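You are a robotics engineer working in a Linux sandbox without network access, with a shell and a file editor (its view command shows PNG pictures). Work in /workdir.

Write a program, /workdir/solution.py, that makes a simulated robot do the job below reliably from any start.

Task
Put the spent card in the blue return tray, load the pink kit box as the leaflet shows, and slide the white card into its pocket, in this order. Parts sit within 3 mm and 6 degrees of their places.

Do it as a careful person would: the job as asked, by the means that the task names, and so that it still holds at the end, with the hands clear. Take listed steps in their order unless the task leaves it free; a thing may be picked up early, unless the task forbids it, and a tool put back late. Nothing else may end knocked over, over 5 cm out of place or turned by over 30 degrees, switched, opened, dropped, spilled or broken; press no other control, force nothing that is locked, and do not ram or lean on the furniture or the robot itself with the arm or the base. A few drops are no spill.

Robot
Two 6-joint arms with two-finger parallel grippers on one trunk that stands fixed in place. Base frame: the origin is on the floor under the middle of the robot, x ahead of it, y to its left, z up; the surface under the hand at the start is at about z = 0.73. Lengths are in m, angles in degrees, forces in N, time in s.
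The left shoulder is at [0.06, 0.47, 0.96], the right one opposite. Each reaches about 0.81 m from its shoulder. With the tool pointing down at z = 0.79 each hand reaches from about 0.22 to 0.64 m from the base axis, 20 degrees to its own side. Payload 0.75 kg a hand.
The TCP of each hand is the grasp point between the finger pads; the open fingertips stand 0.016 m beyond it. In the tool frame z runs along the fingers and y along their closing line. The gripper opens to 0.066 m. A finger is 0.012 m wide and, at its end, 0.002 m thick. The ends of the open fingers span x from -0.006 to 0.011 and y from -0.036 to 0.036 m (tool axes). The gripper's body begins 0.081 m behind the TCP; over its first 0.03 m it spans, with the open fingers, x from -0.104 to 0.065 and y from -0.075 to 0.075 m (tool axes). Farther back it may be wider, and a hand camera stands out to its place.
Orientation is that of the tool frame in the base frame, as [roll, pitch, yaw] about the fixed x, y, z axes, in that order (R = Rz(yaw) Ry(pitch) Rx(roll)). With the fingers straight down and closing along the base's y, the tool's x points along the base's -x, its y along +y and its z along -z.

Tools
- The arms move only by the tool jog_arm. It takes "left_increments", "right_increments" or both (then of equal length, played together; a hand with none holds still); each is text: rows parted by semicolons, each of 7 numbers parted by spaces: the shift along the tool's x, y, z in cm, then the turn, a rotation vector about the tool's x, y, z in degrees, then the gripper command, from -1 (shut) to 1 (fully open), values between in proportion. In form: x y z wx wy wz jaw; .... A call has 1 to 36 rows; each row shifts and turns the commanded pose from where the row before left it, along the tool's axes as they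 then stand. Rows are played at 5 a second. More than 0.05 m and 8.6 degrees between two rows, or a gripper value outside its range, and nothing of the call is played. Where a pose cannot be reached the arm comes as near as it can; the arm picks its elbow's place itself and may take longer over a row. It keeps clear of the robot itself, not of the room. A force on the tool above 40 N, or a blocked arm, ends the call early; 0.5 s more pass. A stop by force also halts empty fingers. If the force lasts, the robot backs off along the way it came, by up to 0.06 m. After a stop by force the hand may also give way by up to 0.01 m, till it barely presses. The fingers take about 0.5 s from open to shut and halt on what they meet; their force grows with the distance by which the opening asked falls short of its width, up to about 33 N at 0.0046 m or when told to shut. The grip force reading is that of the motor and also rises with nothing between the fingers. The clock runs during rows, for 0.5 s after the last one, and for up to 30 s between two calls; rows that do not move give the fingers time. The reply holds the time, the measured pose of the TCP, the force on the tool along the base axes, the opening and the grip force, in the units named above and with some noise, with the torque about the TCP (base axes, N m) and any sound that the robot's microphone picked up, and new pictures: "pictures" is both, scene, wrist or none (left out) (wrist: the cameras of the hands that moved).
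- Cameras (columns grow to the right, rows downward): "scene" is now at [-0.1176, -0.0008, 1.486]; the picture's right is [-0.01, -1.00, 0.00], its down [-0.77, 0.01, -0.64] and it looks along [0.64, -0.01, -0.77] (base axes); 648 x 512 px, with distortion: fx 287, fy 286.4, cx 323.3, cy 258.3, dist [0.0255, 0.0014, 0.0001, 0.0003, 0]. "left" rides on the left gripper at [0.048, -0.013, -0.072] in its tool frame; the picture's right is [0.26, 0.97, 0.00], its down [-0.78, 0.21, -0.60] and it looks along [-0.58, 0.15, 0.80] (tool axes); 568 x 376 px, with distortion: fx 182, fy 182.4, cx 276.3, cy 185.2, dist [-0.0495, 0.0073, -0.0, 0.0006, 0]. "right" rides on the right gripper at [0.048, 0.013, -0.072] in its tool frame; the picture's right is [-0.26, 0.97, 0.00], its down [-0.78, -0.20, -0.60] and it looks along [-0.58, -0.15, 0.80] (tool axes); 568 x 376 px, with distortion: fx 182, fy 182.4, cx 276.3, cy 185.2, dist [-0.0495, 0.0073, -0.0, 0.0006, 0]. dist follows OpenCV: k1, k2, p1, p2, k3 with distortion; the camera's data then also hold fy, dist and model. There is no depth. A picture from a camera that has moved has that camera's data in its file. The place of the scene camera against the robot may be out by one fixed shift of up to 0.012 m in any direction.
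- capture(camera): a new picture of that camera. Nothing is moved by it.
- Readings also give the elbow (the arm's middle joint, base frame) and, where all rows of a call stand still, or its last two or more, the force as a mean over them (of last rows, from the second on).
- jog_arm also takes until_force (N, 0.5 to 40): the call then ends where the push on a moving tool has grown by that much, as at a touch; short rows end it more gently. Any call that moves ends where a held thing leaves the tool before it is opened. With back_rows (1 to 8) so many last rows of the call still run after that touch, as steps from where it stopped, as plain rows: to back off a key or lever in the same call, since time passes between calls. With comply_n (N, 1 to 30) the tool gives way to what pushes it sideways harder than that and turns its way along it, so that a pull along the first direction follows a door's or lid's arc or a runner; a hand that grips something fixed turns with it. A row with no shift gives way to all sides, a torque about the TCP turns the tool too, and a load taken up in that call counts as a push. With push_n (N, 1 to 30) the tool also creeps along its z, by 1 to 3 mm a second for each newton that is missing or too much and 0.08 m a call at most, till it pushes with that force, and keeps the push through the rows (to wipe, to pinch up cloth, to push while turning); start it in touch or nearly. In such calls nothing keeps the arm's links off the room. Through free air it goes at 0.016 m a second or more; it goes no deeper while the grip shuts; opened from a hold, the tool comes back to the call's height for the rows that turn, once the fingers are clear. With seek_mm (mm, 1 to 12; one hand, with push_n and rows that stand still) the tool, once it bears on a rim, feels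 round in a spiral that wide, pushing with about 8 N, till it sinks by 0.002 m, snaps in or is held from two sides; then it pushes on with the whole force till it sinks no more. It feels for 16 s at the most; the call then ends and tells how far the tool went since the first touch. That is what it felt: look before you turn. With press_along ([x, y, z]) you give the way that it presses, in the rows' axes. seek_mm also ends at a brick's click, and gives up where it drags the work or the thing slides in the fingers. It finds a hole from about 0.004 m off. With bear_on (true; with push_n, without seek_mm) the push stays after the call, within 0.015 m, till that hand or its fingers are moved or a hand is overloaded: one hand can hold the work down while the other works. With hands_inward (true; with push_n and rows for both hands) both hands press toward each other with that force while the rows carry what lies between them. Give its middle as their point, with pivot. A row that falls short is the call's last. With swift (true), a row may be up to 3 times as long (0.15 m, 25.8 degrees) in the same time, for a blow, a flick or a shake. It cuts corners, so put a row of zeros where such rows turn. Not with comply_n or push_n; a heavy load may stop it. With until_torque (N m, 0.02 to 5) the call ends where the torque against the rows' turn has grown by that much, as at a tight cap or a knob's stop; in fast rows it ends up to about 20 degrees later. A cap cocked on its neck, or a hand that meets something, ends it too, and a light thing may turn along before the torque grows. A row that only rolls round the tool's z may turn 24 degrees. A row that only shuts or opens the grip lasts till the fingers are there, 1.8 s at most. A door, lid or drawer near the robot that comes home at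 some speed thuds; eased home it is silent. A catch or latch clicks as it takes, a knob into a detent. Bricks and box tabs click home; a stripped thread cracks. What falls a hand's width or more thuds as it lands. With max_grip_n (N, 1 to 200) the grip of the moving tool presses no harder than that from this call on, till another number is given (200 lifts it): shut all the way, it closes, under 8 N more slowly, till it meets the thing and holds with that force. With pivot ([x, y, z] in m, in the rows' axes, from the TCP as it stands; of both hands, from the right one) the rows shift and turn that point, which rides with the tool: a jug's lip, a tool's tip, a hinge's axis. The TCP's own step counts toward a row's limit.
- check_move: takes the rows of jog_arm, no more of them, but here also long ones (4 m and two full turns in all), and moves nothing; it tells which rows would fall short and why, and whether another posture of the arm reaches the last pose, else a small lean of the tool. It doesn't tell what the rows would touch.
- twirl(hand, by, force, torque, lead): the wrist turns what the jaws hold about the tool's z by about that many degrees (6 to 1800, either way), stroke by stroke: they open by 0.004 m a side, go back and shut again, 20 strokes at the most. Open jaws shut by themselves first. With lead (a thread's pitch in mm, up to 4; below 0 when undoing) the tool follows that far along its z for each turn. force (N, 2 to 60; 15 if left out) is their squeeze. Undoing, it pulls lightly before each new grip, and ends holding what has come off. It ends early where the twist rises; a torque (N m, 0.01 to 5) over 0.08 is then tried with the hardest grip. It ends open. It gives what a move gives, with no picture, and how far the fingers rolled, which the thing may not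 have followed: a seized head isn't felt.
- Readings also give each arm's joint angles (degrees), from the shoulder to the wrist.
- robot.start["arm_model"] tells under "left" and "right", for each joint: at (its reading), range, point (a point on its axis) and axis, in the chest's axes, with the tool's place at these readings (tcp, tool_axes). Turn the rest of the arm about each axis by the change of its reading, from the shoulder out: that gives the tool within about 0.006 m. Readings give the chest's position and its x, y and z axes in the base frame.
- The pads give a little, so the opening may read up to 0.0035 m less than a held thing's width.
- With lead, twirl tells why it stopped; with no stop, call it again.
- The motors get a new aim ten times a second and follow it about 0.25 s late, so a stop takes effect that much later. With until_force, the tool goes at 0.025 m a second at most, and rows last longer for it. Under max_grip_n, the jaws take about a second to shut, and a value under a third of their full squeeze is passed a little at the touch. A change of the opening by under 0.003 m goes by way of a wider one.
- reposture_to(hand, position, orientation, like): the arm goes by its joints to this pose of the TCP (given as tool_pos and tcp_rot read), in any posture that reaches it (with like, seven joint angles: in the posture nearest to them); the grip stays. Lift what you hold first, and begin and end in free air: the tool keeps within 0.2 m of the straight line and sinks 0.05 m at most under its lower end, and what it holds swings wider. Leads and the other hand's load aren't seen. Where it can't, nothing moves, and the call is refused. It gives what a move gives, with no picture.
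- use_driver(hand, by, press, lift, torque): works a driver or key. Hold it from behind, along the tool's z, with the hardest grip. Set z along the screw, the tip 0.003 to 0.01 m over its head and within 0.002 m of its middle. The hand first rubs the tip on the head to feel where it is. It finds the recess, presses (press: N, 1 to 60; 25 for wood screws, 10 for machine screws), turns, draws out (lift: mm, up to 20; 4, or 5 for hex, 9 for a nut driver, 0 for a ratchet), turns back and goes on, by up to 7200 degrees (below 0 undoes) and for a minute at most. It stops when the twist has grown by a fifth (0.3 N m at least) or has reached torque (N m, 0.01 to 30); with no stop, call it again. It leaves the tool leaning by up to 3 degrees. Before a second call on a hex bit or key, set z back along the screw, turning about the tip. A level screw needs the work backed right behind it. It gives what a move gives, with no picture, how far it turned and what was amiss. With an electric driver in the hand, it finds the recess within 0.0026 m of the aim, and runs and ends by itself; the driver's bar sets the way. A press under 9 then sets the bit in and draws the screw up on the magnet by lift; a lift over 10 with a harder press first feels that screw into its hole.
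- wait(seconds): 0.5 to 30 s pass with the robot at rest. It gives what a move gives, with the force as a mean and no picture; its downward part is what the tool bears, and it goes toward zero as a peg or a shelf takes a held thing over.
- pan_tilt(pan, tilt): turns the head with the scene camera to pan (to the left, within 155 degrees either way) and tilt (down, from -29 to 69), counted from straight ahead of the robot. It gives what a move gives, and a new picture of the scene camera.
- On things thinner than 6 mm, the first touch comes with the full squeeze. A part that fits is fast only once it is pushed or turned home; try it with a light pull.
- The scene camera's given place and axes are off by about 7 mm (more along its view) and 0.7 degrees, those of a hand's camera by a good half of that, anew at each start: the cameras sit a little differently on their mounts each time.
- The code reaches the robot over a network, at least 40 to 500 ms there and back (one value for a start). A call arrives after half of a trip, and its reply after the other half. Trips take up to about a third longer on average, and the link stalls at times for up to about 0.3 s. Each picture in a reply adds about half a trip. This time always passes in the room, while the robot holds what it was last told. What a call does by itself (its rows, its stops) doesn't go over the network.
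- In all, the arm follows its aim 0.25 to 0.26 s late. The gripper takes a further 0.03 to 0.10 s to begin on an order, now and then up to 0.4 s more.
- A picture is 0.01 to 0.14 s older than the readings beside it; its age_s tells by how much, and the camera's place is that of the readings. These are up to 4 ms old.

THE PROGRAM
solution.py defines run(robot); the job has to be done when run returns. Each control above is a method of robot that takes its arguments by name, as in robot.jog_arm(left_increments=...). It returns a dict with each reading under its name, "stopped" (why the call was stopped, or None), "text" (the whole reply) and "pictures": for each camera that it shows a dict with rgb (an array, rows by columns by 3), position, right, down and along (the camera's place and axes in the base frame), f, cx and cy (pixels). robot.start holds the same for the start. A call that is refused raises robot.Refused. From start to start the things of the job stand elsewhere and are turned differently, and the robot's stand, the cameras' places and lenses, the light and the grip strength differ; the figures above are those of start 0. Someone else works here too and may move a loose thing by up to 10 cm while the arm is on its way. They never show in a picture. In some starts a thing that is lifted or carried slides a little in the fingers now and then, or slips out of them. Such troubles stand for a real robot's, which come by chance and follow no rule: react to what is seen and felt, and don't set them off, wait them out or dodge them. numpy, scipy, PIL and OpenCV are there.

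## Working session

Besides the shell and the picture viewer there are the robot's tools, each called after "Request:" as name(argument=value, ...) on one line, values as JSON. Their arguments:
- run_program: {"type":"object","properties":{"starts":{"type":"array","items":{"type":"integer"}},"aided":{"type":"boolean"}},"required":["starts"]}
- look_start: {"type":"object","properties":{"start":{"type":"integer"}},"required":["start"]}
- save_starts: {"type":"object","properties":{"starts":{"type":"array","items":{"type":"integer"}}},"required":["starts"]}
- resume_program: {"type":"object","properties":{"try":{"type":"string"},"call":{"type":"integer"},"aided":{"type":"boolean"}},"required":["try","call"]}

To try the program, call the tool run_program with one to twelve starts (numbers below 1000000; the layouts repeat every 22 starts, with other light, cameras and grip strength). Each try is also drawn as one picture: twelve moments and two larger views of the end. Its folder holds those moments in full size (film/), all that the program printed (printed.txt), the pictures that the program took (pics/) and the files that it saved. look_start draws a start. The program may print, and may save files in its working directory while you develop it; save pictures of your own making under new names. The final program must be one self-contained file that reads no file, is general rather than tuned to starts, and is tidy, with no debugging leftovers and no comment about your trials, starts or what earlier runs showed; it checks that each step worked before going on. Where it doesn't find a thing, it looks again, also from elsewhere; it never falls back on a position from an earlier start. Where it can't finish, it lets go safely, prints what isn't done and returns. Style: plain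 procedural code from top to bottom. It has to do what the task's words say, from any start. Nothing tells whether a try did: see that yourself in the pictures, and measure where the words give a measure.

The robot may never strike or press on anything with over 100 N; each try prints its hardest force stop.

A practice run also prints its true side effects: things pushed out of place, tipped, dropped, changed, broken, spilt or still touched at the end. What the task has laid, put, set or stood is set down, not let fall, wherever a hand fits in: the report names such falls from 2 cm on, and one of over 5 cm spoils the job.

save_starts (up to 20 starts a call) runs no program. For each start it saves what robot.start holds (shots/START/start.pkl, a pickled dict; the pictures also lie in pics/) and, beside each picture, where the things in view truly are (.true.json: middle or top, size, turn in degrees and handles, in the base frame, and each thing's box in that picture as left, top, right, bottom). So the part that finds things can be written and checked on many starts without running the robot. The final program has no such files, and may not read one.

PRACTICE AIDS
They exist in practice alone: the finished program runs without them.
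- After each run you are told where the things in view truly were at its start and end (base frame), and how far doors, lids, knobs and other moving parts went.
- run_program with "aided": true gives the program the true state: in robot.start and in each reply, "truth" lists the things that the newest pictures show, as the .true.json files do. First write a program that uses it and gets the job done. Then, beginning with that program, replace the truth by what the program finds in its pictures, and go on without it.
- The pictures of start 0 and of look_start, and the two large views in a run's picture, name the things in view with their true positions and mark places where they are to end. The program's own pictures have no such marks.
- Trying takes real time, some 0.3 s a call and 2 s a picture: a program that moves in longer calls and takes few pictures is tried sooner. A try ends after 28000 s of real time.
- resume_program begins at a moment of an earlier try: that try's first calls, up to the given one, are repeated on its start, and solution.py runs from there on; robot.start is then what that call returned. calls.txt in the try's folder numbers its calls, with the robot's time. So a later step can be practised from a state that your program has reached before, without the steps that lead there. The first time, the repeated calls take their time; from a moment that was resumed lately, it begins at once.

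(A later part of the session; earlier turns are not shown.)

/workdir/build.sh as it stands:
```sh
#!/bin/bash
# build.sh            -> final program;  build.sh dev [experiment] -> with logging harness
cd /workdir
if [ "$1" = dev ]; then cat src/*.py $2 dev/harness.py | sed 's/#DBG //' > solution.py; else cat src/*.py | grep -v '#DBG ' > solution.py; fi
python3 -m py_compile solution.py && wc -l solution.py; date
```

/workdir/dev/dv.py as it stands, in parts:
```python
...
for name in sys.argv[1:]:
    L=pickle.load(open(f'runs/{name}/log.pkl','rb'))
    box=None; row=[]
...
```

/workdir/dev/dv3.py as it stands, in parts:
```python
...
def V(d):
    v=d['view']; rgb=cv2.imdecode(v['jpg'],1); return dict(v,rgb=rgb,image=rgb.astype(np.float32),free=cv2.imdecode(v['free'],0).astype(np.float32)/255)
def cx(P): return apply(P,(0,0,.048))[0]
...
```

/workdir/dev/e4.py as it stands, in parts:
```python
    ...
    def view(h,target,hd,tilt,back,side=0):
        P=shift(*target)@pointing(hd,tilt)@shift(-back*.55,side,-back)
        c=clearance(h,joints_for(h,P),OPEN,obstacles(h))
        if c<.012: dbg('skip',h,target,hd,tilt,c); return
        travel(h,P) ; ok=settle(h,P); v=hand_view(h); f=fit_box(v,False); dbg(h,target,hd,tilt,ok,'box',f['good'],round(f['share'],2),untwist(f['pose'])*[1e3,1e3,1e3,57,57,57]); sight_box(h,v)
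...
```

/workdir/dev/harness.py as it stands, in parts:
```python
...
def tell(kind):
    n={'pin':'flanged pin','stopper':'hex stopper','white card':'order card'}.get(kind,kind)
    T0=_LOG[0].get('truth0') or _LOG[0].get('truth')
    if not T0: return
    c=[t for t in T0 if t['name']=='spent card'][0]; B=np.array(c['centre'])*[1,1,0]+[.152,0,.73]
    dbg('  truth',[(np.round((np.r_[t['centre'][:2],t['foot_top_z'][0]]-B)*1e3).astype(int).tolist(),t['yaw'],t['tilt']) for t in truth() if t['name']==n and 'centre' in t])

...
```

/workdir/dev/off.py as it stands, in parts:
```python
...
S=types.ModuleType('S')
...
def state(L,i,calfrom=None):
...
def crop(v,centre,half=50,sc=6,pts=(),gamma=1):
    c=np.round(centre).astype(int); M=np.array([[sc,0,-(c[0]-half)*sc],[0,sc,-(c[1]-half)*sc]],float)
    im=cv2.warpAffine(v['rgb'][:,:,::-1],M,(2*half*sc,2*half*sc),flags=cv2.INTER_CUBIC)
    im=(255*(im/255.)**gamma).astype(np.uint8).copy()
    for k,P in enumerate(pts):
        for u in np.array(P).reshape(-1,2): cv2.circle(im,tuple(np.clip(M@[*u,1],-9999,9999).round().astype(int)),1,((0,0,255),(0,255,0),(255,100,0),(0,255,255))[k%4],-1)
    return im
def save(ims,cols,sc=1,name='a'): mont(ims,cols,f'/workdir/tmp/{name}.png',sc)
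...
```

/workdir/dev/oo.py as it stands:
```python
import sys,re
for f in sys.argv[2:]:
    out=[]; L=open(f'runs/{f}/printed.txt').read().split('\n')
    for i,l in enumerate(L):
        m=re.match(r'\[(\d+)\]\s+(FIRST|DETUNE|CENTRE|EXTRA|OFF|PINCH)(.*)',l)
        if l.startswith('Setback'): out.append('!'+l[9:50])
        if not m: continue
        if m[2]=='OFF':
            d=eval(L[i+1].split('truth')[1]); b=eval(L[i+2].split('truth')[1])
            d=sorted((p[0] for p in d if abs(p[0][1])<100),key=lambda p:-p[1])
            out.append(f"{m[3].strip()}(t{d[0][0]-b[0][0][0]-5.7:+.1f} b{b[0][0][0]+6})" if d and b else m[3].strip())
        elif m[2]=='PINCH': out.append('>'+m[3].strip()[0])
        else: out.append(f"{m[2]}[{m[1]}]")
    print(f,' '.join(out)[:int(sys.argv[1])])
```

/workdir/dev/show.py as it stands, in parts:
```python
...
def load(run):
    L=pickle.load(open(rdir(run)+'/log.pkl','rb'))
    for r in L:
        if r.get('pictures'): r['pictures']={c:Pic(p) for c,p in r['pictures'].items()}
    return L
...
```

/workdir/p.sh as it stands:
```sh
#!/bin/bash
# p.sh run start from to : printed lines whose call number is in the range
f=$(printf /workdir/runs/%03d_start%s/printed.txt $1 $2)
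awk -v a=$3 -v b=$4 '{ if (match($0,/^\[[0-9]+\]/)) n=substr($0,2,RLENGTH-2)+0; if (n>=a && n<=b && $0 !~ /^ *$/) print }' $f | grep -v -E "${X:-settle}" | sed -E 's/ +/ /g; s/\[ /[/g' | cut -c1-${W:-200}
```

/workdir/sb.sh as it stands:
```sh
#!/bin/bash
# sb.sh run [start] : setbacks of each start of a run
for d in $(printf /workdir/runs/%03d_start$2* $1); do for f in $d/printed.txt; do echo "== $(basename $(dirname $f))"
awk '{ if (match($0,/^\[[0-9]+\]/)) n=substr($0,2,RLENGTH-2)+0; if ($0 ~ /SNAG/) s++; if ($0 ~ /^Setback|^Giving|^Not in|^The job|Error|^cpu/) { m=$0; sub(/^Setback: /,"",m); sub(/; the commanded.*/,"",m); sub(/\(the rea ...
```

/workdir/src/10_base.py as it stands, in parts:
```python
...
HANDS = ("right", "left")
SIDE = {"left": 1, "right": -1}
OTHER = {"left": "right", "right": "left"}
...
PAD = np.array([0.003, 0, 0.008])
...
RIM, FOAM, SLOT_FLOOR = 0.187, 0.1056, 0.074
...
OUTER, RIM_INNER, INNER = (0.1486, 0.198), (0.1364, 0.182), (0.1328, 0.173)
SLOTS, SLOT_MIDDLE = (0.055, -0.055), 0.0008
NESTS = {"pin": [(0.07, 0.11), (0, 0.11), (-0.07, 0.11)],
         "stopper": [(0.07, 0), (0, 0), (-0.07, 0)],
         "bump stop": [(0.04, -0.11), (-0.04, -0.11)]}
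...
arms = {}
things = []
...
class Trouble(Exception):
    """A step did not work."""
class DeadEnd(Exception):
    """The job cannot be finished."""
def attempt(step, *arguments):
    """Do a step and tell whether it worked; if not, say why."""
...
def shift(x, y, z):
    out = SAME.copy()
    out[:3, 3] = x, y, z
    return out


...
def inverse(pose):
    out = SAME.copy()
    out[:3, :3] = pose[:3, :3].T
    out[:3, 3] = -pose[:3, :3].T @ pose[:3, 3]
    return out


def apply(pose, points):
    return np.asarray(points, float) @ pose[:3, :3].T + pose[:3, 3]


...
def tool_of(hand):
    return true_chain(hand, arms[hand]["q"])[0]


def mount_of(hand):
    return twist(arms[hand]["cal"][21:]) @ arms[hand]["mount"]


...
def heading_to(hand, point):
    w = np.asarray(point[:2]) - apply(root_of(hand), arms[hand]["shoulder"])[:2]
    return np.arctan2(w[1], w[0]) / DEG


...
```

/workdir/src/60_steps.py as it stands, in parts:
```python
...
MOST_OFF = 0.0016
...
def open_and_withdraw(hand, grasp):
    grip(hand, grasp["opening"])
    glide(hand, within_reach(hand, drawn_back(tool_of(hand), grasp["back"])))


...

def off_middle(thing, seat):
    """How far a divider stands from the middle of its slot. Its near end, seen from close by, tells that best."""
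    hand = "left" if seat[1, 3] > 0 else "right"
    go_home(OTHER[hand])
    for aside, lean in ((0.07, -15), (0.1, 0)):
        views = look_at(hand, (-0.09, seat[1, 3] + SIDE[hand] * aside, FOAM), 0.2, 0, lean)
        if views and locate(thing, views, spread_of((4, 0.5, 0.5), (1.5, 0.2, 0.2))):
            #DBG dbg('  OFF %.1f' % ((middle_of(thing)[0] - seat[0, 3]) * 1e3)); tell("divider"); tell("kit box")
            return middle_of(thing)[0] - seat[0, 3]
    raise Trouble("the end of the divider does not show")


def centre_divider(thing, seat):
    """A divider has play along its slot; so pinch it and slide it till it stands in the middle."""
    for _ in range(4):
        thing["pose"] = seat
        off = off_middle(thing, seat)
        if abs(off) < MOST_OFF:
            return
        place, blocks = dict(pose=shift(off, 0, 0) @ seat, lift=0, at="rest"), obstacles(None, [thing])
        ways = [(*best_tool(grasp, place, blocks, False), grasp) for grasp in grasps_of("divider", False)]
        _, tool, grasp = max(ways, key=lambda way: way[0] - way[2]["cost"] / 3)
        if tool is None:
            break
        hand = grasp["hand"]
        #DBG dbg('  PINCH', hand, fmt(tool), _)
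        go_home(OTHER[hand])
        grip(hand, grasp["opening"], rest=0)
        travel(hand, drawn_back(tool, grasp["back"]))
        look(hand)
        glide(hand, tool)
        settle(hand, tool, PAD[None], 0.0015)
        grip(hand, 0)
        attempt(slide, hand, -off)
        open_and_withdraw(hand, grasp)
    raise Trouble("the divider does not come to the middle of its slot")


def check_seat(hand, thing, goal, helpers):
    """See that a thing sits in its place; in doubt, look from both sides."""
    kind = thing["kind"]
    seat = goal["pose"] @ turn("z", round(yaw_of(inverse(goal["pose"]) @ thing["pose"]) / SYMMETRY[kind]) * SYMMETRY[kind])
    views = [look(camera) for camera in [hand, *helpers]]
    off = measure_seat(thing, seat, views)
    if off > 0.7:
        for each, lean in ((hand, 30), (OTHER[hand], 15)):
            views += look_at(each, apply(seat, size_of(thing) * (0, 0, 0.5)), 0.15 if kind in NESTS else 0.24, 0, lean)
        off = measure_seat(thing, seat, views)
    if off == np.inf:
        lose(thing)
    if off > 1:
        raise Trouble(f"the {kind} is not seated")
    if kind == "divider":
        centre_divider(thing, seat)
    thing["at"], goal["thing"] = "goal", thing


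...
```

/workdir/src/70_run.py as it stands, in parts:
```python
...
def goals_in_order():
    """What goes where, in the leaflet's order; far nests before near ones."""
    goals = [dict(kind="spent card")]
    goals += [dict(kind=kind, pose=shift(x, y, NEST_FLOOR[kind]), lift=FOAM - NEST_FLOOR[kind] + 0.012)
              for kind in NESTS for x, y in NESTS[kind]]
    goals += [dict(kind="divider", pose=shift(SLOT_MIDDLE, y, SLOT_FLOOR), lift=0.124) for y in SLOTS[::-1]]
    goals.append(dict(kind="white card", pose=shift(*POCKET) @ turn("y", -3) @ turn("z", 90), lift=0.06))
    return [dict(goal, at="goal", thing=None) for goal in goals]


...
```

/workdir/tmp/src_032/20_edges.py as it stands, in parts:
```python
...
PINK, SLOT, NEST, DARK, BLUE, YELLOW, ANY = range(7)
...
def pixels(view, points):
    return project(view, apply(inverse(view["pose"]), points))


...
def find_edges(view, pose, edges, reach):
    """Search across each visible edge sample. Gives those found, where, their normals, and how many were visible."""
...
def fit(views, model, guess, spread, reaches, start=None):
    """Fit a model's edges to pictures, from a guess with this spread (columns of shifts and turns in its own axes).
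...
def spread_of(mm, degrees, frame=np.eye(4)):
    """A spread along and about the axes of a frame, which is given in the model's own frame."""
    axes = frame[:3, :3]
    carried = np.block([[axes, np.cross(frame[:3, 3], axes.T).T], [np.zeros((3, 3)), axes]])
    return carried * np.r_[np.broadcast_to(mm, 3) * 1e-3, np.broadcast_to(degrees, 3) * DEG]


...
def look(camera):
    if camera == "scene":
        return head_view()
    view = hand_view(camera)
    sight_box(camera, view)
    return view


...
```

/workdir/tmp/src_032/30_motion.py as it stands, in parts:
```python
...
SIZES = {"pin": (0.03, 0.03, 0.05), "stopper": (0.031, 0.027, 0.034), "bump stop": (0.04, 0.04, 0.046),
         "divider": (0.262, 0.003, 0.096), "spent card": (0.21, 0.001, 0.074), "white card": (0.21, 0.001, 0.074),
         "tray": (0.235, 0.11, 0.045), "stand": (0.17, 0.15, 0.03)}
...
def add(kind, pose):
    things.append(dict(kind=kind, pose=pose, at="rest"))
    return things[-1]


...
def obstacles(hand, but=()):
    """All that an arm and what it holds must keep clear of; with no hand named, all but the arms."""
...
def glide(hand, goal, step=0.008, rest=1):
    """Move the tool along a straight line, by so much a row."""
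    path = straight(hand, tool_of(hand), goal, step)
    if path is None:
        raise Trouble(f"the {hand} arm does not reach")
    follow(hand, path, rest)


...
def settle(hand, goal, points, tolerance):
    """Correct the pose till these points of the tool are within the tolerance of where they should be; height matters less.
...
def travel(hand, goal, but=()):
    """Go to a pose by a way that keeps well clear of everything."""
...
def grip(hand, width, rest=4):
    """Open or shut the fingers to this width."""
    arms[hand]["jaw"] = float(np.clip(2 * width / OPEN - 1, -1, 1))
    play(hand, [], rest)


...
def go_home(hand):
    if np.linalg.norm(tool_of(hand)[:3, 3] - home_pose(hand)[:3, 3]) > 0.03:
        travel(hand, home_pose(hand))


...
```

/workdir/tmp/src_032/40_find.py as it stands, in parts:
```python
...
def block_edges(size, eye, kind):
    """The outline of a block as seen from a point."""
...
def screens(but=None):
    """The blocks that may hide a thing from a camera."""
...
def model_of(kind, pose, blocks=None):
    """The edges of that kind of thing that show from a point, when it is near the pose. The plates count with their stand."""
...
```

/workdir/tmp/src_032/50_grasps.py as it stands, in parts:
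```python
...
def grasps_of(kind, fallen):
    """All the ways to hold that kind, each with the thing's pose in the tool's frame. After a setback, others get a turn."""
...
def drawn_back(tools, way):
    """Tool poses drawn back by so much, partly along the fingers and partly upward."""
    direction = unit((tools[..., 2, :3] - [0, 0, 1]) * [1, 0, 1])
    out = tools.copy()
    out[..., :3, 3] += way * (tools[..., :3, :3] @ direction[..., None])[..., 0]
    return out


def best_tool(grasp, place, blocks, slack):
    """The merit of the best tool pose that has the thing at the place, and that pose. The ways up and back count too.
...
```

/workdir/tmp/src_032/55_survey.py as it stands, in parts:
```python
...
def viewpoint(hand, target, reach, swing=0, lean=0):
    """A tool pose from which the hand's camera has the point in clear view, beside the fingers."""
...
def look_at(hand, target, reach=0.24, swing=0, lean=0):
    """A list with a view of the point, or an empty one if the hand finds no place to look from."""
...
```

View /workdir/tmp/a.png

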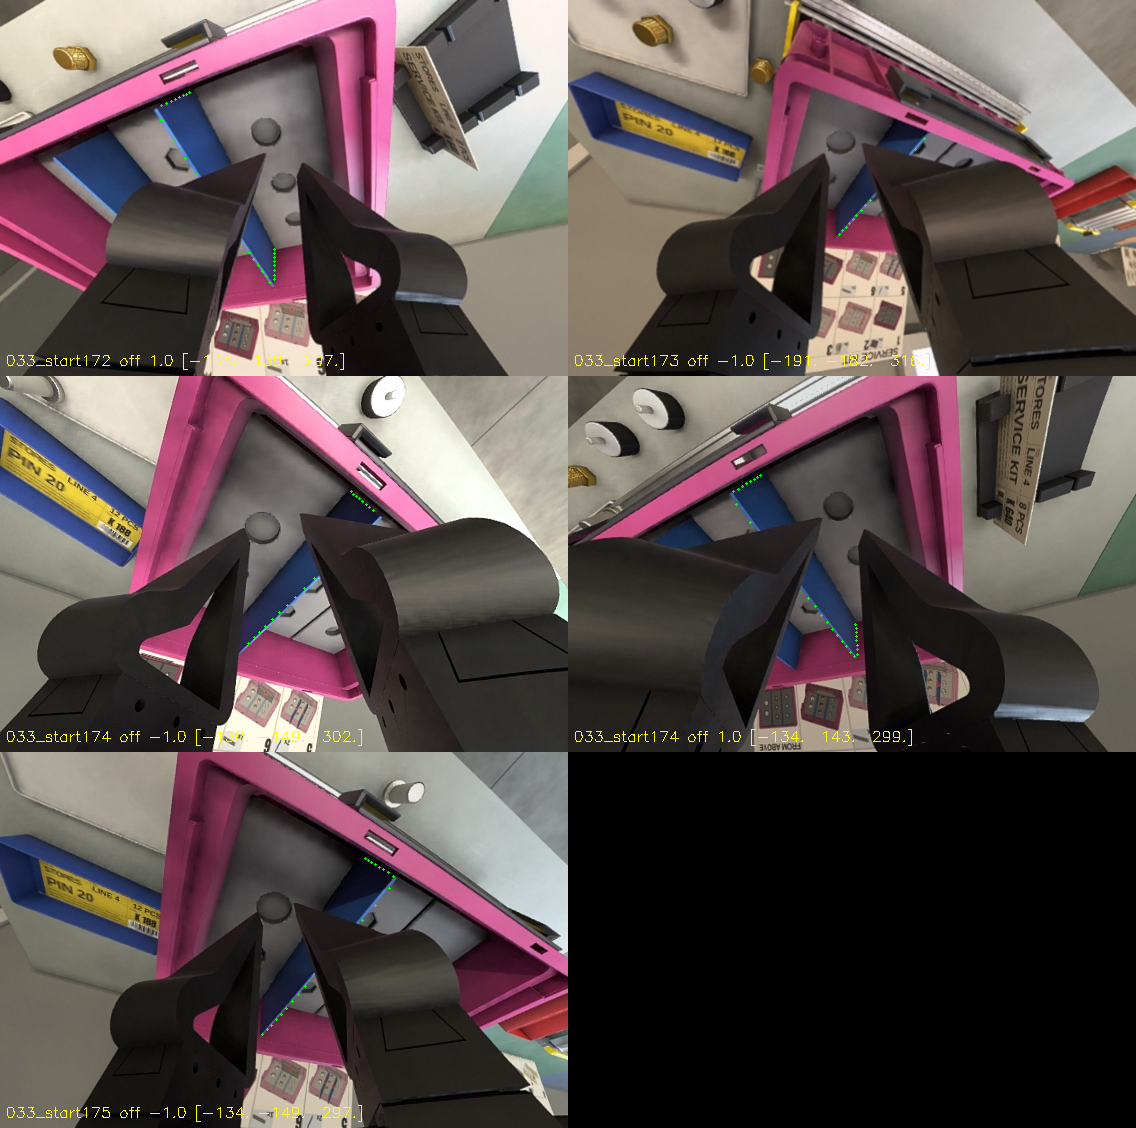

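```bash
cd /workdir && for a in "172 146 154" "173 161 169" "173 239 247" "170 128 136" "174 126 134"; do echo "== $a"; X="xxx" W=150 ./p.sh 33 $a | grep -E "stage|settle|steer|locate|seat" | cut -c1-130; done; cat > /tmp/v6.py <<'E'
import sys; sys.path.insert(0,'dev')
from dv3 import *
E=pickle.load(open('/tmp/dv4.pkl','rb')); res={}
for d in E:
    if d['who']=='own': continue
    v=V(d); S.things[:]=d['things']; seat=shift(0,d['side']*.055,.074); eye=v['pose'][:3,3]
    m0=S.model_of('divider',seat,S.screens())
    for kind in (S.ANY,S.BLUE):
      for end in (-1,1):
        def m(eye,reach=None):
            e=m0(eye); isend=np.abs(e[:,5])>.9; e[:,9]=kind
            return e[~(isend&(e[:,0]*end<0))]
        f=S.fit([v],m,seat,spread_of((4,.5,.5),(1.5,.2,.2)),(8,5,3,2,2))
        e=S.find_edges(v,f['pose'],m(apply(inverse(seat),eye)),2)[0]
        if (np.abs(e[:,5])>.9).sum()>=5: res.setdefault((kind,end,'helper' if d['who']=='helper' else 'x',int(np.digitize(eye[0],(-.15,-.12,-.09)))),[]).append(cx(f['pose'])-d['true'])
for k,v in sorted(res.items()):
    v=np.array(v)*1e3; print(k,len(v),'mean %.2f sd %.2f'%(v.mean(),v.std()),np.percentile(v,[0,10,50,90,100]))
E
export OPENBLAS_NUM_THREADS=1; python3 /tmp/v6.py
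```

```text
== 172 146 154
[146] steer tilt 0.9 el 52
[147] stage 4 [2.02 1.04 3.02 2.02 1.02 1.98] [8.8, -11.8, -1.7] el 54 lag [-0.93 -0.73 0.95 1. ]
[150] locate divider (1.3 -52.9 92.1 | yaw -0.1 lean 0.1) moved [-3.94 -0.2 -1.39 0.02 0.35 -0.07] 67 0.93 0.76 (103, 0.87) w 2.1
[150] settle [0.49 0. 0. ]
[154] seat divider 2 [('(0.5 0.2 -1.7 | yaw -0.0 lean 0.4)', '0.91'), ('(0.7 -0.0 -1.6 | yaw -0.1 lean 0.4)', '0.92'), ('(3.6 1.2 
== 173 161 169
[163] locate divider (2.3 -55.3 89.2 | yaw -179.8 lean 1.0) moved [-0.56 -0.16 0.66 0.08 0.36 0.2 ] 35 0.91 0.95 (150, 0.99) w 1.8
[163] settle [1.52 0. 0. ]
[163] steer tilt 0.4 el 51
[164] settle [1.03 -0.04 -0.54]
[164] steer tilt 0.7 el 51
[165] settle [0.16 -0.17 -0.37]
[169] seat divider 2 [('(-1.2 0.1 1.3 | yaw -0.3 lean 0.5)', '0.94'), ('(0.3 0.0 2.5 | yaw -1.8 lean 3.4)', '0.92'), ('(-1.5 0.9 1
== 173 239 247
[239] locate divider (-1.1 55.5 87.9 | yaw -0.1 lean 1.1) moved [-0.36 1.09 -2.48 0.74 0.15 -0.13] 61 1.00 0.95 (123, 0.99) w 1.9
[239] steer tilt 0.8 el 50
[240] stage 5 [0.11 0.49 -2.22 0.12 -0.35 0.64] [-2.7, 3.3, 0.5] el 50 lag [-0.48 -0.52 0.33 0.28]
[243] locate divider (1.1 55.0 82.3 | yaw -0.1 lean 0.8) moved [0.19 -0.08 0.05 0.21 -0.23 -0.27] 57 1.00 0.95 (124, 0.99) w 1.9
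[243] settle [0.31 0. 0. ]
[247] seat divider 2 [('(1.3 -0.1 -2.9 | yaw 0.2 lean 1.5)', '0.96'), ('(0.1 -0.2 -1.5 | yaw 0.4 lean 2.2)', '0.96'), ('(1.5 0.5 -
== 170 128 136
[128] locate divider (0.1 -54.2 88.1 | yaw -0.3 lean 0.3) moved [-0.31 0.3 -1.53 -0.04 -0.15 -0.52] 64 0.90 0.93 (130, 0.9) w 2.0
[128] steer tilt 0.4 el 56
[129] stage 5 [-1.07 0.31 -1.62 -1.07 0.84 0.03] [-0.1, -0.1, 3.2] el 57 lag [-0.55 -0.23 0.25 0.4 ]
[132] locate divider (0.5 -54.8 72.7 | yaw -0.3 lean 0.3) moved [0.85 -0.55 -1.36 -0.19 -0.7 -0.16] 55 0.95 0.92 (135, 0.82) w 2.0
[132] settle [-0.34 0. 0. ]
[136] seat divider 2 [('(-1.3 0.2 -1.4 | yaw -0.1 lean 0.4)', '0.96'), ('(-1.3 0.3 -1.5 | yaw -0.1 lean 0.4)', '0.96'), ('(-1.4 0.
== 174 126 134
[126] settle [-0.02 -1.25 0.53 -0.02 0.01 0.62]
[126] steer tilt 0.6 el 50
[127] stage 4 [0.38 -0.67 -0.05 0.39 -0.17 1.93] [1.2, -1.3, 2.2] el 51 lag [-0.54 -0.18 -0.18 0. ]
[130] locate divider (0.9 -55.5 91.9 | yaw -0.4 lean 0.5) moved [-0.33 -0.11 -0.03 0.32 0.04 -0.27] 62 1.00 0.95 (104, 0.95) w 2.0
[130] settle [0.05 0. 0. ]
[134] seat divider 2 [('(1.0 0.5 -1.4 | yaw -0.0 lean 0.2)', '0.96'), ('(1.0 -0.4 -1.8 | yaw 0.3 lean 0.9)', '0.95'), ('(0.9 -2.4 
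(4, -1, 'helper', 2) 8 mean 0.34 sd 0.49 [-0.03 -0.02  0.15  0.9   1.5 ]
(4, -1, 'helper', 3) 5 mean 0.76 sd 0.53 [0.08 0.17 0.72 1.38 1.49]
(4, -1, 'x', 1) 46 mean -0.19 sd 0.40 [-0.95 -0.69 -0.28  0.32  1.03]
(4, -1, 'x', 2) 8 mean 0.95 sd 0.35 [0.7  0.71 0.74 1.51 1.59]
(4, -1, 'x', 3) 1 mean 0.57 sd 0.00 [0.57 0.57 0.57 0.57 0.57]
(4, 1, 'helper', 0) 2 mean -0.11 sd 0.36 [-0.47 -0.4  -0.11  0.18  0.25]
(4, 1, 'helper', 1) 1 mean 0.25 sd 0.00 [0.25 0.25 0.25 0.25 0.25]
(4, 1, 'helper', 2) 8 mean -0.67 sd 0.93 [-1.83 -1.7  -0.82  0.52  0.75]
(4, 1, 'helper', 3) 5 mean 0.07 sd 0.69 [-0.47 -0.44 -0.2   0.85  1.41]
(4, 1, 'x', 0) 52 mean -1.92 sd 1.52 [-5.91 -4.31 -1.76  0.07  0.25]
(4, 1, 'x', 1) 38 mean -2.76 sd 1.74 [-6.01 -4.87 -2.85 -0.67  1.63]
(4, 1, 'x', 2) 27 mean -3.57 sd 1.73 [-5.62 -5.36 -4.07 -1.41  0.66]
(4, 1, 'x', 3) 16 mean -5.05 sd 1.58 [-6.13 -5.88 -5.55 -3.52 -0.18]
(6, -1, 'helper', 2) 8 mean 0.07 sd 1.36 [-3.27 -0.92  0.26  1.13  1.69]
(6, -1, 'helper', 3) 5 mean 1.04 sd 0.63 [0.15 0.34 0.91 1.76 1.82]
(6, -1, 'x', 1) 62 mean -5.49 sd 2.50 [-9.82 -7.63 -6.33 -0.96 -0.12]
(6, -1, 'x', 2) 8 mean 0.90 sd 0.39 [0.41 0.62 0.73 1.42 1.76]
(6, -1, 'x', 3) 1 mean 0.55 sd 0.00 [0.55 0.55 0.55 0.55 0.55]
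(6, 1, 'helper', 0) 2 mean -3.29 sd 0.01 [-3.29 -3.29 -3.29 -3.28 -3.28]
(6, 1, 'helper', 1) 1 mean -3.13 sd 0.00 [-3.13 -3.13 -3.13 -3.13 -3.13]
(6, 1, 'helper', 2) 8 mean -2.55 sd 1.01 [-3.66 -3.46 -3.01 -1.05 -0.67]
(6, 1, 'helper', 3) 5 mean -1.38 sd 1.02 [-2.49 -2.39 -1.83 -0.14 -0.06]
(6, 1, 'x', 0) 51 mean -3.13 sd 2.44 [-7.3  -5.98 -3.54 -0.28  1.38]
(6, 1, 'x', 1) 53 mean -5.20 sd 2.88 [-9.79 -8.83 -4.94 -1.6   2.2 ]
(6, 1, 'x', 2) 29 mean -3.79 sd 1.83 [-5.84 -5.76 -4.41 -1.01  0.55]
(6, 1, 'x', 3) 16 mean -5.18 sd 1.51 [-6.18 -5.96 -5.71 -3.52 -0.66]
```

```bash
cd /workdir && python3 - <<'E'
p='src/60_steps.py'; s=open(p).read()
a=s.index('def off_middle'); b=s.index('def check_seat')
s=s[:a]+'''def near_end_off(view, y):
    """How far the near end of the divider in this slot is from its place, or None if it does not show clear of the rim."""
    def outline(eye, reach=None):
        edges = block_edges(SIZES["divider"], eye, BLUE)
        return edges[(edges[:, 0] < 0) & (edges[:, 2] > FOAM - SLOT_FLOOR + 0.004)]

    seat = shift(SLOT_MIDDLE, y, SLOT_FLOOR)
    pose = fit([view], outline, seat, spread_of((4, 0.5, 0.5), (1.5, 0.2, 0.2)), (9, 5, 3, 2, 2))["pose"]
    edges = find_edges(view, pose, outline(apply(inverse(pose), view["pose"][:3, 3])), 1)[0]
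    shows = (np.abs(edges[:, 5]) > 0.9).sum() >= 5 and view["pose"][0, 3] > -RIM_INNER[0] - 0.002
    return pose[0, 3] - SLOT_MIDDLE if shows else None


def off_middle(y, views):
    """How far the divider in this slot stands from its middle. That it is far off must show in two views."""
    offs = [off for view in views if (off := near_end_off(view, y)) is not None]
    for hand, x in itertools.product(sorted(HANDS, key=lambda hand: -SIDE[hand] * y), (-0.12, -0.09)):
        if len(offs) > 1 or (offs and abs(offs[0]) < 0.7 * MOST_OFF):
            break
        go_home(OTHER[hand])
        swing = -90 * SIDE[hand] - heading_to(hand, (x, y))
        offs += [off for view in look_at(hand, (x, y, 0.14), 0.19, swing, 25) if (off := near_end_off(view, y)) is not None]
    #DBG dbg('  OFF', ','.join('%.1f' % (o * 1e3) for o in offs)); tell("divider"); tell("kit box")
    return np.mean(offs) if offs and np.ptp(offs) < MOST_OFF else min(offs, key=abs, default=0)


def centre_divider(thing, seat, views):
    """A divider has play along its slot; so pinch it and slide it till it stands in the middle."""
    off = off_middle(seat[1, 3], views)
    for _ in range(3):
        if abs(off) < MOST_OFF:
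            break
        thing["pose"], blocks = shift(off, 0, 0) @ seat, obstacles(None, [thing])
        ways = [(*best_tool(grasp, dict(thing, lift=0), blocks, False), grasp) for grasp in grasps_of("divider", False)]
        _, tool, grasp = max(ways, key=lambda way: way[0] - way[2]["cost"] / 3)
        if tool is None:
            break
        hand = grasp["hand"]
        #DBG dbg('  PINCH', hand, fmt(tool), _)
        go_home(OTHER[hand])
        grip(hand, grasp["opening"], rest=0)
        travel(hand, drawn_back(tool, grasp["back"]))
        look(hand)
        glide(hand, tool)
        settle(hand, tool, PAD[None], 0.0015)
        grip(hand, 0)
        attempt(slide, hand, -off)
        open_and_withdraw(hand, grasp)
        off = off_middle(seat[1, 3], [])
    if abs(off) > 0.003:
        raise Trouble("the divider does not come to the middle of its slot")


'''+s[b:]
s=s.replace("        centre_divider(thing, seat)\n","        centre_divider(thing, seat, views[1:2])\n")
open(p,'w').write(s)
p='src/10_base.py'; s=open(p).read()
s=s.replace('(0.055, -0.055), 0.0008','(0.055, -0.055), 0.0006'); open(p,'w').write(s)
E
cat > /tmp/v7.py <<'E'
import sys; sys.path.insert(0,'dev')
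from dv3 import *
E=pickle.load(open('/tmp/dv4.pkl','rb')); res={}; bad=[]
for src,DD in (('old',[d for d in D if not d['held']]),('new',E)):
  for d in DD:
    if d['who']=='own': continue
    v=V(d); eye=v['pose'][:3,3]
    o=S.near_end_off(v,d['side']*.055)
    k=(src,'helper' if d['who']=='helper' else 'x',int(np.digitize(eye[0],(-.1384,-.12,-.09))))
    res.setdefault(k,[]).append(np.nan if o is None else o-d['true'])
    if k[2] and (o is None or abs(o-d['true'])>.0014): bad.append((d,o))
for k,v in sorted(res.items()):
    v=np.array(v)*1e3; n=len(v); v=v[~np.isnan(v)]
    print(k,n,len(v),*(['mean %.2f sd %.2f'%(v.mean(),v.std()),np.percentile(v,[0,10,50,90,100])] if len(v) else []))
ims=[]; seen=set()
for d,o in bad:
    if (d['name'],d['side'],o is None) in seen: continue
    seen.add((d['name'],d['side'],o is None)); v=V(d); P=shift(d['true'],d['side']*.055,.074)
    uv=S.pixels(v,apply(P,np.array([(-.131,0,z) for z in np.linspace(.034,.096,6)])))
    im=crop(v,uv.mean(0),50,2,[uv]); cv2.putText(im,f"{d['name'][:3]}.{d['name'][-3:]} {d['who'][:3]} {None if o is None else round((o-d['true'])*1e3,1)}",(3,14),0,.45,(0,255,255),1); ims.append(im)
save(ims[:28],7,1)
# viewpoints
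for name in ('033_start170','033_start172','033_start173','031_start160'):
    L=pickle.load(open(f'runs/{name}/log.pkl','rb')); state(L,len(L)-1); S.things[:]=[t for t in S.things if t['kind']!='white card']
    for y in (-.055,.055):
        out=[]
        for hand,x in itertools.product(sorted(HANDS,key=lambda h:-SIDE[h]*y),(-.12,-.09)):
            p=S.viewpoint(hand,(x,y,.14),.19,-90*SIDE[hand]-S.heading_to(hand,(x,y)),25)
            out.append(None if p is None else ((p@S.mount_of(hand))[:3,3]*1e3).round())
        print(name,y,*out)
E
export OPENBLAS_NUM_THREADS=1; python3 /tmp/v7.py
```

```text
('new', 'helper', 0) 3 0
('new', 'helper', 2) 8 8 mean -0.27 sd 0.49 [-0.68 -0.64 -0.45  0.3   0.89]
('new', 'helper', 3) 5 5 mean 0.14 sd 0.52 [-0.53 -0.44  0.1   0.75  0.84]
('new', 'x', 0) 74 0
('new', 'x', 1) 74 49 mean -0.73 sd 0.42 [-1.38 -1.14 -0.91 -0.08  0.45]
('new', 'x', 2) 41 8 mean 0.34 sd 0.35 [0.07 0.09 0.14 0.91 0.98]
('new', 'x', 3) 17 1 mean -0.05 sd 0.00 [-0.05 -0.05 -0.05 -0.05 -0.05]
('old', 'helper', 0) 12 0
('old', 'helper', 2) 6 6 mean 0.14 sd 0.53 [-0.49 -0.4   0.09  0.73  1.14]
('old', 'helper', 3) 49 49 mean 0.50 sd 0.47 [-0.6  -0.15  0.57  0.98  1.57]
033_start170 -0.055 [-150. -182.  278.] [-125. -181.  278.] [-162.   69.  277.] [-137.   67.  277.]
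033_start170 0.055 [-127.  146.  307.] [-101.  146.  307.] [-146. -139.  260.] [-123. -138.  260.]
033_start172 -0.055 [-115. -187.  276.] [-146. -175.  276.] [-113.  140.  261.] [-146.   62.  278.]
033_start172 0.055 [-134.  144.  307.] [-109.  184.  278.] [-175. -125.  334.] [-151. -133.  258.]
033_start173 -0.055 [-123. -186.  277.] [ -97. -186.  277.] [-102.  140.  260.] [-162.  127.  260.]
033_start173 0.055 [-125.  186.  278.] [-99. 185. 278.] [-173.  -95.  306.] [-148.  -93.  306.]
031_start160 -0.055 [-119. -145.  307.] [ -93. -145.  307.] [-145.   73.  278.] [-120.   72.  278.]
031_start160 0.055 [-157.  180.  278.] [-132.  178.  278.] [-153.  -71.  278.] [-128.  -70.  278.]
```

View /workdir/tmp/a.png

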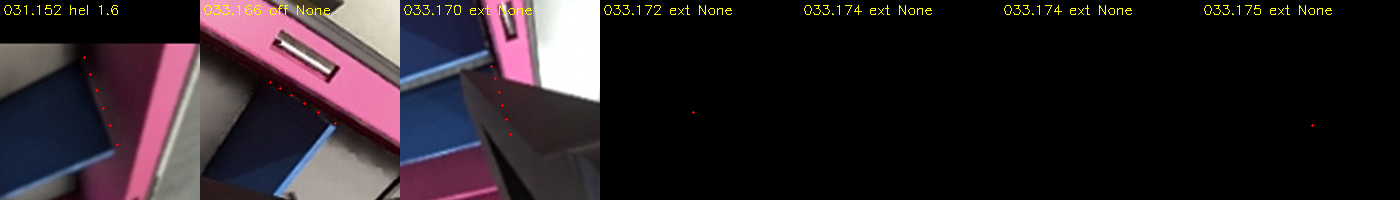

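```bash
cd /workdir && sed -i 's/key=lambda hand: -SIDE\[hand\] \* y), (-0.12, -0.09))/key=lambda hand: -SIDE[hand] * y), (-0.085, -0.055))/' src/60_steps.py && cat > dev/e17.py <<'E'

# experiment: cards and dividers only; the parts are phantoms at their goals; each divider is let go off the middle
_achieve, _slide, _advance = achieve, slide, advance
def achieve(goal):
    if goal["kind"] in NESTS:
        t = next(t for t in things if t["kind"] == goal["kind"] and t["at"] != "goal"); t.update(at="goal", pose=goal["pose"]); goal["thing"] = t
    elif goal["kind"] != "white card":
        _achieve(goal)
def slide(hand, way):
    _slide(hand, way + (arms[hand]["held"] is not None) * 0.003 * np.sign(tool_of(hand)[1, 3]))
def advance(goal):
    if len(_LOG) > 270: raise DeadEnd("cap")
    _advance(goal)
E
rm runs/033_start166/log.pkl runs/033_start174/log.pkl; ./build.sh dev dev/e17.py
```

```text
2404 solution.py
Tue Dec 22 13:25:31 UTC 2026
```

Request:
run_program(starts=[172,173,174,166], aided=true)

```text
start 172: the program ran to its end; ended at 305 s after 193 calls; force stops 0; side effects: none; picture: runs/034_start172/film.png
truly, at the start (base frame, m): spent card middle [0.468, 0.05, 0.907], turned -90.0 degrees; blue return tray top [0.697, -0.295, 0.733], turned -89.0 degrees; divider middle [0.56, 0.473, 0.786], turned -60.0 degrees; divider middle [0.585, 0.43, 0.786], turned -60.0 degrees; flanged pin middle [0.678, -0.473, 0.755], turned 12.0 degrees; flanged pin middle [0.454, -0.382, 0.759], turned 109.0 degrees; flanged pin middle [0.44, -0.478, 0.755], turned 85.0 degrees; hex stopper middle [0.406, -0.06, 0.747], turned 155.0 degrees; hex stopper middle [0.537, -0.227, 0.751], turned 125.0 degrees; hex stopper middle [0.583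, -0.308, 0.751], turned 27.0 degrees; bump stop middle [0.388, -0.225, 0.753], turned 4.0 degrees; bump stop middle [0.368, -0.357, 0.753], turned 88.0 degrees; order card middle [0.61, 0.386, 0.775], turned 30.0 degrees; picking tray middle [0.52, -0.315, 0.735], turned -90.0 degrees; return tray middle [0.697, -0.295, 0.752], turned -89.0 degrees; kit box middle [0.614, 0.05, 0.844], turned -90.0 degrees
truly, at the end (base frame, m): spent card middle [0.707, -0.294, 0.735], turned -90.0 degrees; blue return tray top [0.694, -0.296, 0.733], turned -91.0 degrees; divider middle [0.62, 0.105, 0.852], turned -90.0 degrees; divider middle [0.619, -0.005, 0.852], turned -90.0 degrees; flanged pin middle [0.678, -0.473, 0.755], turned 12.0 degrees; flanged pin middle [0.454, -0.382, 0.759], turned 109.0 degrees; flanged pin middle [0.44, -0.478, 0.755], turned 85.0 degrees; hex stopper middle [0.406, -0.06, 0.747], turned 155.0 degrees; hex stopper middle [0.537, -0.227, 0.751], turned 125.0 degrees; hex stopper middle [0.583, -0.308, 0.751], turned 27.0 degrees; bump stop middle [0.388, -0.225, 0.753], turned 4.0 degrees; bump stop middle [0.368, -0.357, 0.753], turned 88.0 degrees; order card middle [0.61, 0.386, 0.775], turned 30.0 degrees; slotted stand middle [0.585, 0.43, 0.745], turned -60.0 degrees; picking tray middle [0.52, -0.315, 0.735], turned -90.0 degrees

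start 173: the program ran to its end; ended at 523 s after 288 calls; force stops 0; side effects: none; picture: runs/034_start173/film.png
truly, at the start (base frame, m): spent card middle [0.468, 0.0, 0.907], turned -90.0 degrees; blue return tray top [0.723, -0.372, 0.733], turned -102.0 degrees; divider middle [0.626, 0.356, 0.786], turned -85.0 degrees; divider middle [0.63, 0.307, 0.786], turned -85.0 degrees; flanged pin middle [0.414, -0.158, 0.755], turned -39.0 degrees; flanged pin middle [0.508, -0.427, 0.759], turned -157.0 degrees; flanged pin middle [0.373, -0.307, 0.755], turned -32.0 degrees; hex stopper middle [0.56, -0.237, 0.747], turned 128.0 degrees; hex stopper middle [0.41, -0.513, 0.747], turned -24.0 degrees; hex stopper middle [0.555, -0.365, 0.751], turned -37.0 degrees; bump stop middle [0.488, -0.305, 0.757], turned 156.0 degrees; bump stop middle [0.476, -0.537, 0.753], turned -4.0 degrees; order card middle [0.635, 0.256, 0.775], turned 5.0 degrees; picking tray middle [0.52, -0.365, 0.735], turned -90.0 degrees; return tray middle [0.723, -0.372, 0.752], turned -102.0 degrees; kit box middle [0.614, 0.0, 0.844], turned -90.0 degrees
truly, at the end (base frame, m): spent card middle [0.736, -0.369, 0.735], turned -101.0 degrees; blue return tray top [0.724, -0.372, 0.733], turned -102.0 degrees; divider middle [0.622, 0.055, 0.852], turned -90.0 degrees; divider middle [0.619, -0.055, 0.852], turned 90.0 degrees; flanged pin middle [0.414, -0.158, 0.755], turned -39.0 degrees; flanged pin middle [0.508, -0.427, 0.759], turned -157.0 degrees; flanged pin middle [0.373, -0.307, 0.755], turned -32.0 degrees; hex stopper middle [0.56, -0.237, 0.747], turned 128.0 degrees; hex stopper middle [0.41, -0.513, 0.747], turned -24.0 degrees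; hex stopper middle [0.555, -0.365, 0.751], turned -37.0 degrees; bump stop middle [0.488, -0.305, 0.757], turned 156.0 degrees; bump stop middle [0.476, -0.537, 0.753], turned -4.0 degrees; order card middle [0.635, 0.256, 0.775], turned 5.0 degrees; picking tray middle [0.52, -0.365, 0.735], turned -90.0 degrees

start 174: the program ran to its end; ended at 472 s after 268 calls; force stops 0; side effects: none; picture: runs/034_start174/film.png
truly, at the start (base frame, m): spent card middle [0.368, 0.05, 0.907], turned -90.0 degrees; blue return tray top [0.632, -0.324, 0.733], turned -105.0 degrees; divider middle [0.516, 0.489, 0.786], turned -89.0 degrees; divider middle [0.517, 0.439, 0.786], turned -89.0 degrees; flanged pin middle [0.36, -0.387, 0.759], turned 151.0 degrees; flanged pin middle [0.353, -0.228, 0.759], turned 82.0 degrees; flanged pin middle [0.499, -0.361, 0.759], turned 23.0 degrees; hex stopper middle [0.293, -0.369, 0.747], turned 95.0 degrees; hex stopper middle [0.292, -0.466, 0.747], turned 20.0 degrees; hex stopper middle [0.29, -0.209, 0.747], turned -153.0 degrees; bump stop middle [0.291, -0.01, 0.753], turned -172.0 degrees; bump stop middle [0.286, -0.098, 0.753], turned 58.0 degrees; order card middle [0.518, 0.388, 0.775], turned 1.0 degrees; kit box middle [0.514, 0.05, 0.844], turned -90.0 degrees; picking tray middle [0.429, -0.307, 0.735], turned -89.0 degrees
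truly, at the end (base frame, m): spent card middle [0.642, -0.326, 0.735], turned -105.0 degrees; blue return tray top [0.63, -0.324, 0.733], turned -106.0 degrees; divider middle [0.52, 0.105, 0.852], turned -90.0 degrees; divider middle [0.522, -0.005, 0.852], turned -90.0 degrees; flanged pin middle [0.36, -0.387, 0.759], turned 151.0 degrees; flanged pin middle [0.353, -0.228, 0.759], turned 82.0 degrees; flanged pin middle [0.499, -0.361, 0.759], turned 23.0 degrees; hex stopper middle [0.293, -0.369, 0.747], turned 95.0 degrees; hex stopper middle [0.292, -0.466, 0.747], turned 20.0 degrees; hex stopper middle [0.29, -0.209, 0.747], turned -153.0 degrees; bump stop middle [0.291, -0.01, 0.753], turned -172.0 degrees; bump stop middle [0.286, -0.098, 0.753], turned 58.0 degrees; order card middle [0.518, 0.388, 0.775], turned 1.0 degrees; slotted stand middle [0.517, 0.439, 0.745], turned -89.0 degrees; picking tray middle [0.429, -0.307, 0.735], turned -89.0 degrees

start 166: the program ran to its end; ended at 474 s after 281 calls; force stops 0; side effects: none; picture: runs/034_start166/film.png
truly, at the start (base frame, m): spent card middle [0.418, 0.0, 0.907], turned -90.0 degrees; blue return tray top [0.705, -0.391, 0.733], turned -107.0 degrees; divider middle [0.456, 0.417, 0.786], turned -83.0 degrees; divider middle [0.462, 0.368, 0.786], turned -83.0 degrees; flanged pin middle [0.336, -0.235, 0.755], turned 49.0 degrees; flanged pin middle [0.338, -0.309, 0.755], turned 145.0 degrees; flanged pin middle [0.502, -0.233, 0.755], turned -135.0 degrees; hex stopper middle [0.361, -0.022, 0.747], turned -62.0 degrees; hex stopper middle [0.335, -0.369, 0.747], turned 116.0 degrees; hex stopper middle [0.552, -0.53, 0.747], turned 70.0 degrees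; bump stop middle [0.539, -0.412, 0.757], turned 92.0 degrees; bump stop middle [0.48, -0.326, 0.757], turned -71.0 degrees; order card middle [0.469, 0.318, 0.775], turned 7.0 degrees; kit box middle [0.564, 0.0, 0.844], turned -90.0 degrees; picking tray middle [0.47, -0.365, 0.735], turned -90.0 degrees; slotted stand middle [0.462, 0.368, 0.745], turned -83.0 degrees
truly, at the end (base frame, m): spent card middle [0.713, -0.392, 0.735], turned -107.0 degrees; blue return tray top [0.701, -0.391, 0.733], turned -109.0 degrees; divider middle [0.571, 0.054, 0.852], turned -90.0 degrees; divider middle [0.57, -0.055, 0.852], turned 90.0 degrees; flanged pin middle [0.336, -0.235, 0.755], turned 49.0 degrees; flanged pin middle [0.338, -0.309, 0.755], turned 145.0 degrees; flanged pin middle [0.502, -0.233, 0.755], turned -135.0 degrees; hex stopper middle [0.361, -0.022, 0.747], turned -62.0 degrees; hex stopper middle [0.335, -0.369, 0.747], turned 116.0 degrees; hex stopper middle [0.552, -0.53, 0.747], turned 70.0 degrees; bump stop middle [0.539, -0.412, 0.757], turned 92.0 degrees; bump stop middle [0.48, -0.326, 0.757], turned -71.0 degrees; order card middle [0.469, 0.318, 0.775], turned 7.0 degrees; slotted stand middle [0.462, 0.368, 0.745], turned -83.0 degrees; picking tray middle [0.47, -0.365, 0.735], turned -90.0 degrees
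```

```bash
cd /workdir; python3 dev/oo.py 700 034_start172 034_start173 034_start174 034_start166; ./sb.sh 34
```

```text
034_start172 -1.4,-1.3(t-1.7 b1) -0.7(t-0.7 b1)
034_start173 -4.5,-4.2(t-4.7 b0) >r -0.7(t-0.7 b0) 4.7,4.3(t+5.3 b0) >l 2.3,2.1(t+3.3 b0) >l 2.3,1.9(t+2.3 b1) >l 1.4,1.0(t+1.3 b1)
034_start174 -2.8,-1.8(t-3.7 b1) >r 1.4,2.1(t+1.3 b1) >r 1.9,2.4(t+1.3 b1) >r 1.4,1.9(t+1.3 b1) 2.8,2.5(t+2.3 b1) >l 1.6,2.0(t+1.3 b1) >l 0.5(t-0.7 b1)
034_start166 -2.0,-1.4(t-1.7 b0) >r 0.9(t-0.7 b1) 3.1,2.6(t+2.3 b1) >l 1.5,2.1(t+1.3 b1) >l 1.5,1.9(t+0.3 b1) >l 1.1(t+0.3 b1)
== 034_start166
280 (1 snags) Not in place: white card. | 280 cpu 23.767736608 wall 598.2042984962463 calls 282 pics 133 | 
== 034_start172
192 Not in place: white card. | 192 cpu 20.047515707 wall 388.97999143600464 calls 194 pics 99 | 
== 034_start173
287 (1 snags) Not in place: white card. | 287 cpu 23.120240677 wall 640.4560935497284 calls 289 pics 131 | 
== 034_start174
267 (1 snags) Not in place: white card. | 267 cpu 22.128260641 wall 581.4321126937866 calls 269 pics 118 | 
```

```bash
cd /workdir && for s in 174 166; do grep -E "PINCH|OFF|settle|steer" runs/034_start$s/printed.txt | awk '/PINCH/{p=1} p{print} /OFF/{p=0}' | sed -E 's/ +/ /g; s/\[[0-9]+\]//; s/settle//; s/steer//' | cut -c1-60 | tr '\n' ' ' | sed 's/PINCH/\nPINCH/g'; done
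```

```text
 
PINCH right (-3.4 -55.0 148.4 | yaw 180.0 lean 148.0) -0.41   [-0.81 0.94 1.25]   [-2.3 0. 0. ]   tilt 0.6 el 40   [1.77 0.35 0.14]   tilt 0.5 el 40   [ 2.19 -0.47 4.33]   tilt 0.4 el 39   [1.97 0.04 0.48]  OFF 1.4,2.1  
PINCH right (-0.4 -55.0 148.1 | yaw 180.0 lean 141.0) -0.41   [-0.91 0.07 -1.65]   [1.75 0. 0. ]   tilt 0.5 el 47   [ 0.72 -0.34 0.85]   tilt 0.5 el 47   [0.27 0.21 0.9 ]  OFF 1.9,2.4  
PINCH right (0.1 -55.0 148.1 | yaw 180.0 lean 141.0) -0.413   [-0.73 0.48 -0.26]   [2.17 0. 0. ]   tilt 0.6 el 46   [ 1.5 -0.47 -0.03]   tilt 0.6 el 46   [0.2 0.08 0.56]  OFF 1.4,1.9  
PINCH left (5.1 55.0 148.3 | yaw 180.0 lean 172.0) -0.06937   [ 0.35 -0.39 2.1 ]   [2.63 0. 0. ]   tilt 0.6 el 42   [ 1.44 0.1 -0.18]   tilt 0.7 el 42   [ 1.29 0.24 -0.3 ]   tilt 0.7 el 42   [ 1.24 0.22 -0.32]  OFF 1.6,2.0  
PINCH left (4.2 55.0 148.3 | yaw 180.0 lean 172.0) -0.06970   [ 1.09 -0.24 1.64]   [1.78 0. 0. ]   tilt 0.4 el 43   [1.69 0.17 0.11]   tilt 0.4 el 42   [-0.05 1.1 0.23]   tilt 0.6 el 42   [ 0.06 -0.59 0.14]  OFF 0.5  
PINCH right (-2.8 -55.0 148.4 | yaw 180.0 lean 148.0) -0.26   [ 0.6 -0.08 0.44]   [-1.73 0. 0. ]   tilt 0.4 el 39   [-0.14 1.27 -0.02]   tilt 0.3 el 38   [0.34 0.34 0.1 ]  OFF 0.9  
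PINCH left (1.7 55.0 148.4 | yaw 180.0 lean 148.0) -0.18131   [ 0.92 -0.12 -0.61]   [2.82 0. 0. ]   tilt 0.7 el 43   [ 0.05 -0.05 1.81]  OFF 1.5,2.1  
PINCH left (0.7 55.0 148.4 | yaw 180.0 lean 148.0) -0.18336   [ 0.68 0.36 -0. ]   [1.82 0. 0. ]   tilt 0.5 el 44   [0.78 0.11 0.87]   tilt 0.7 el 43   [ 0.62 -0.13 1.28]  OFF 1.5,1.9  
PINCH left (0.6 55.0 148.4 | yaw 180.0 lean 148.0) -0.18272   [-0.85 -0.01 -0.97]   [1.73 0. 0. ]   tilt 0.4 el 43   [ 1.21 -0.11 0.89]   tilt 0.8 el 43   [-0.51 0.4 2.26]   tilt 1.0 el 43   [ 0.53 -0.38 -0.33]  OFF 1.1 
```

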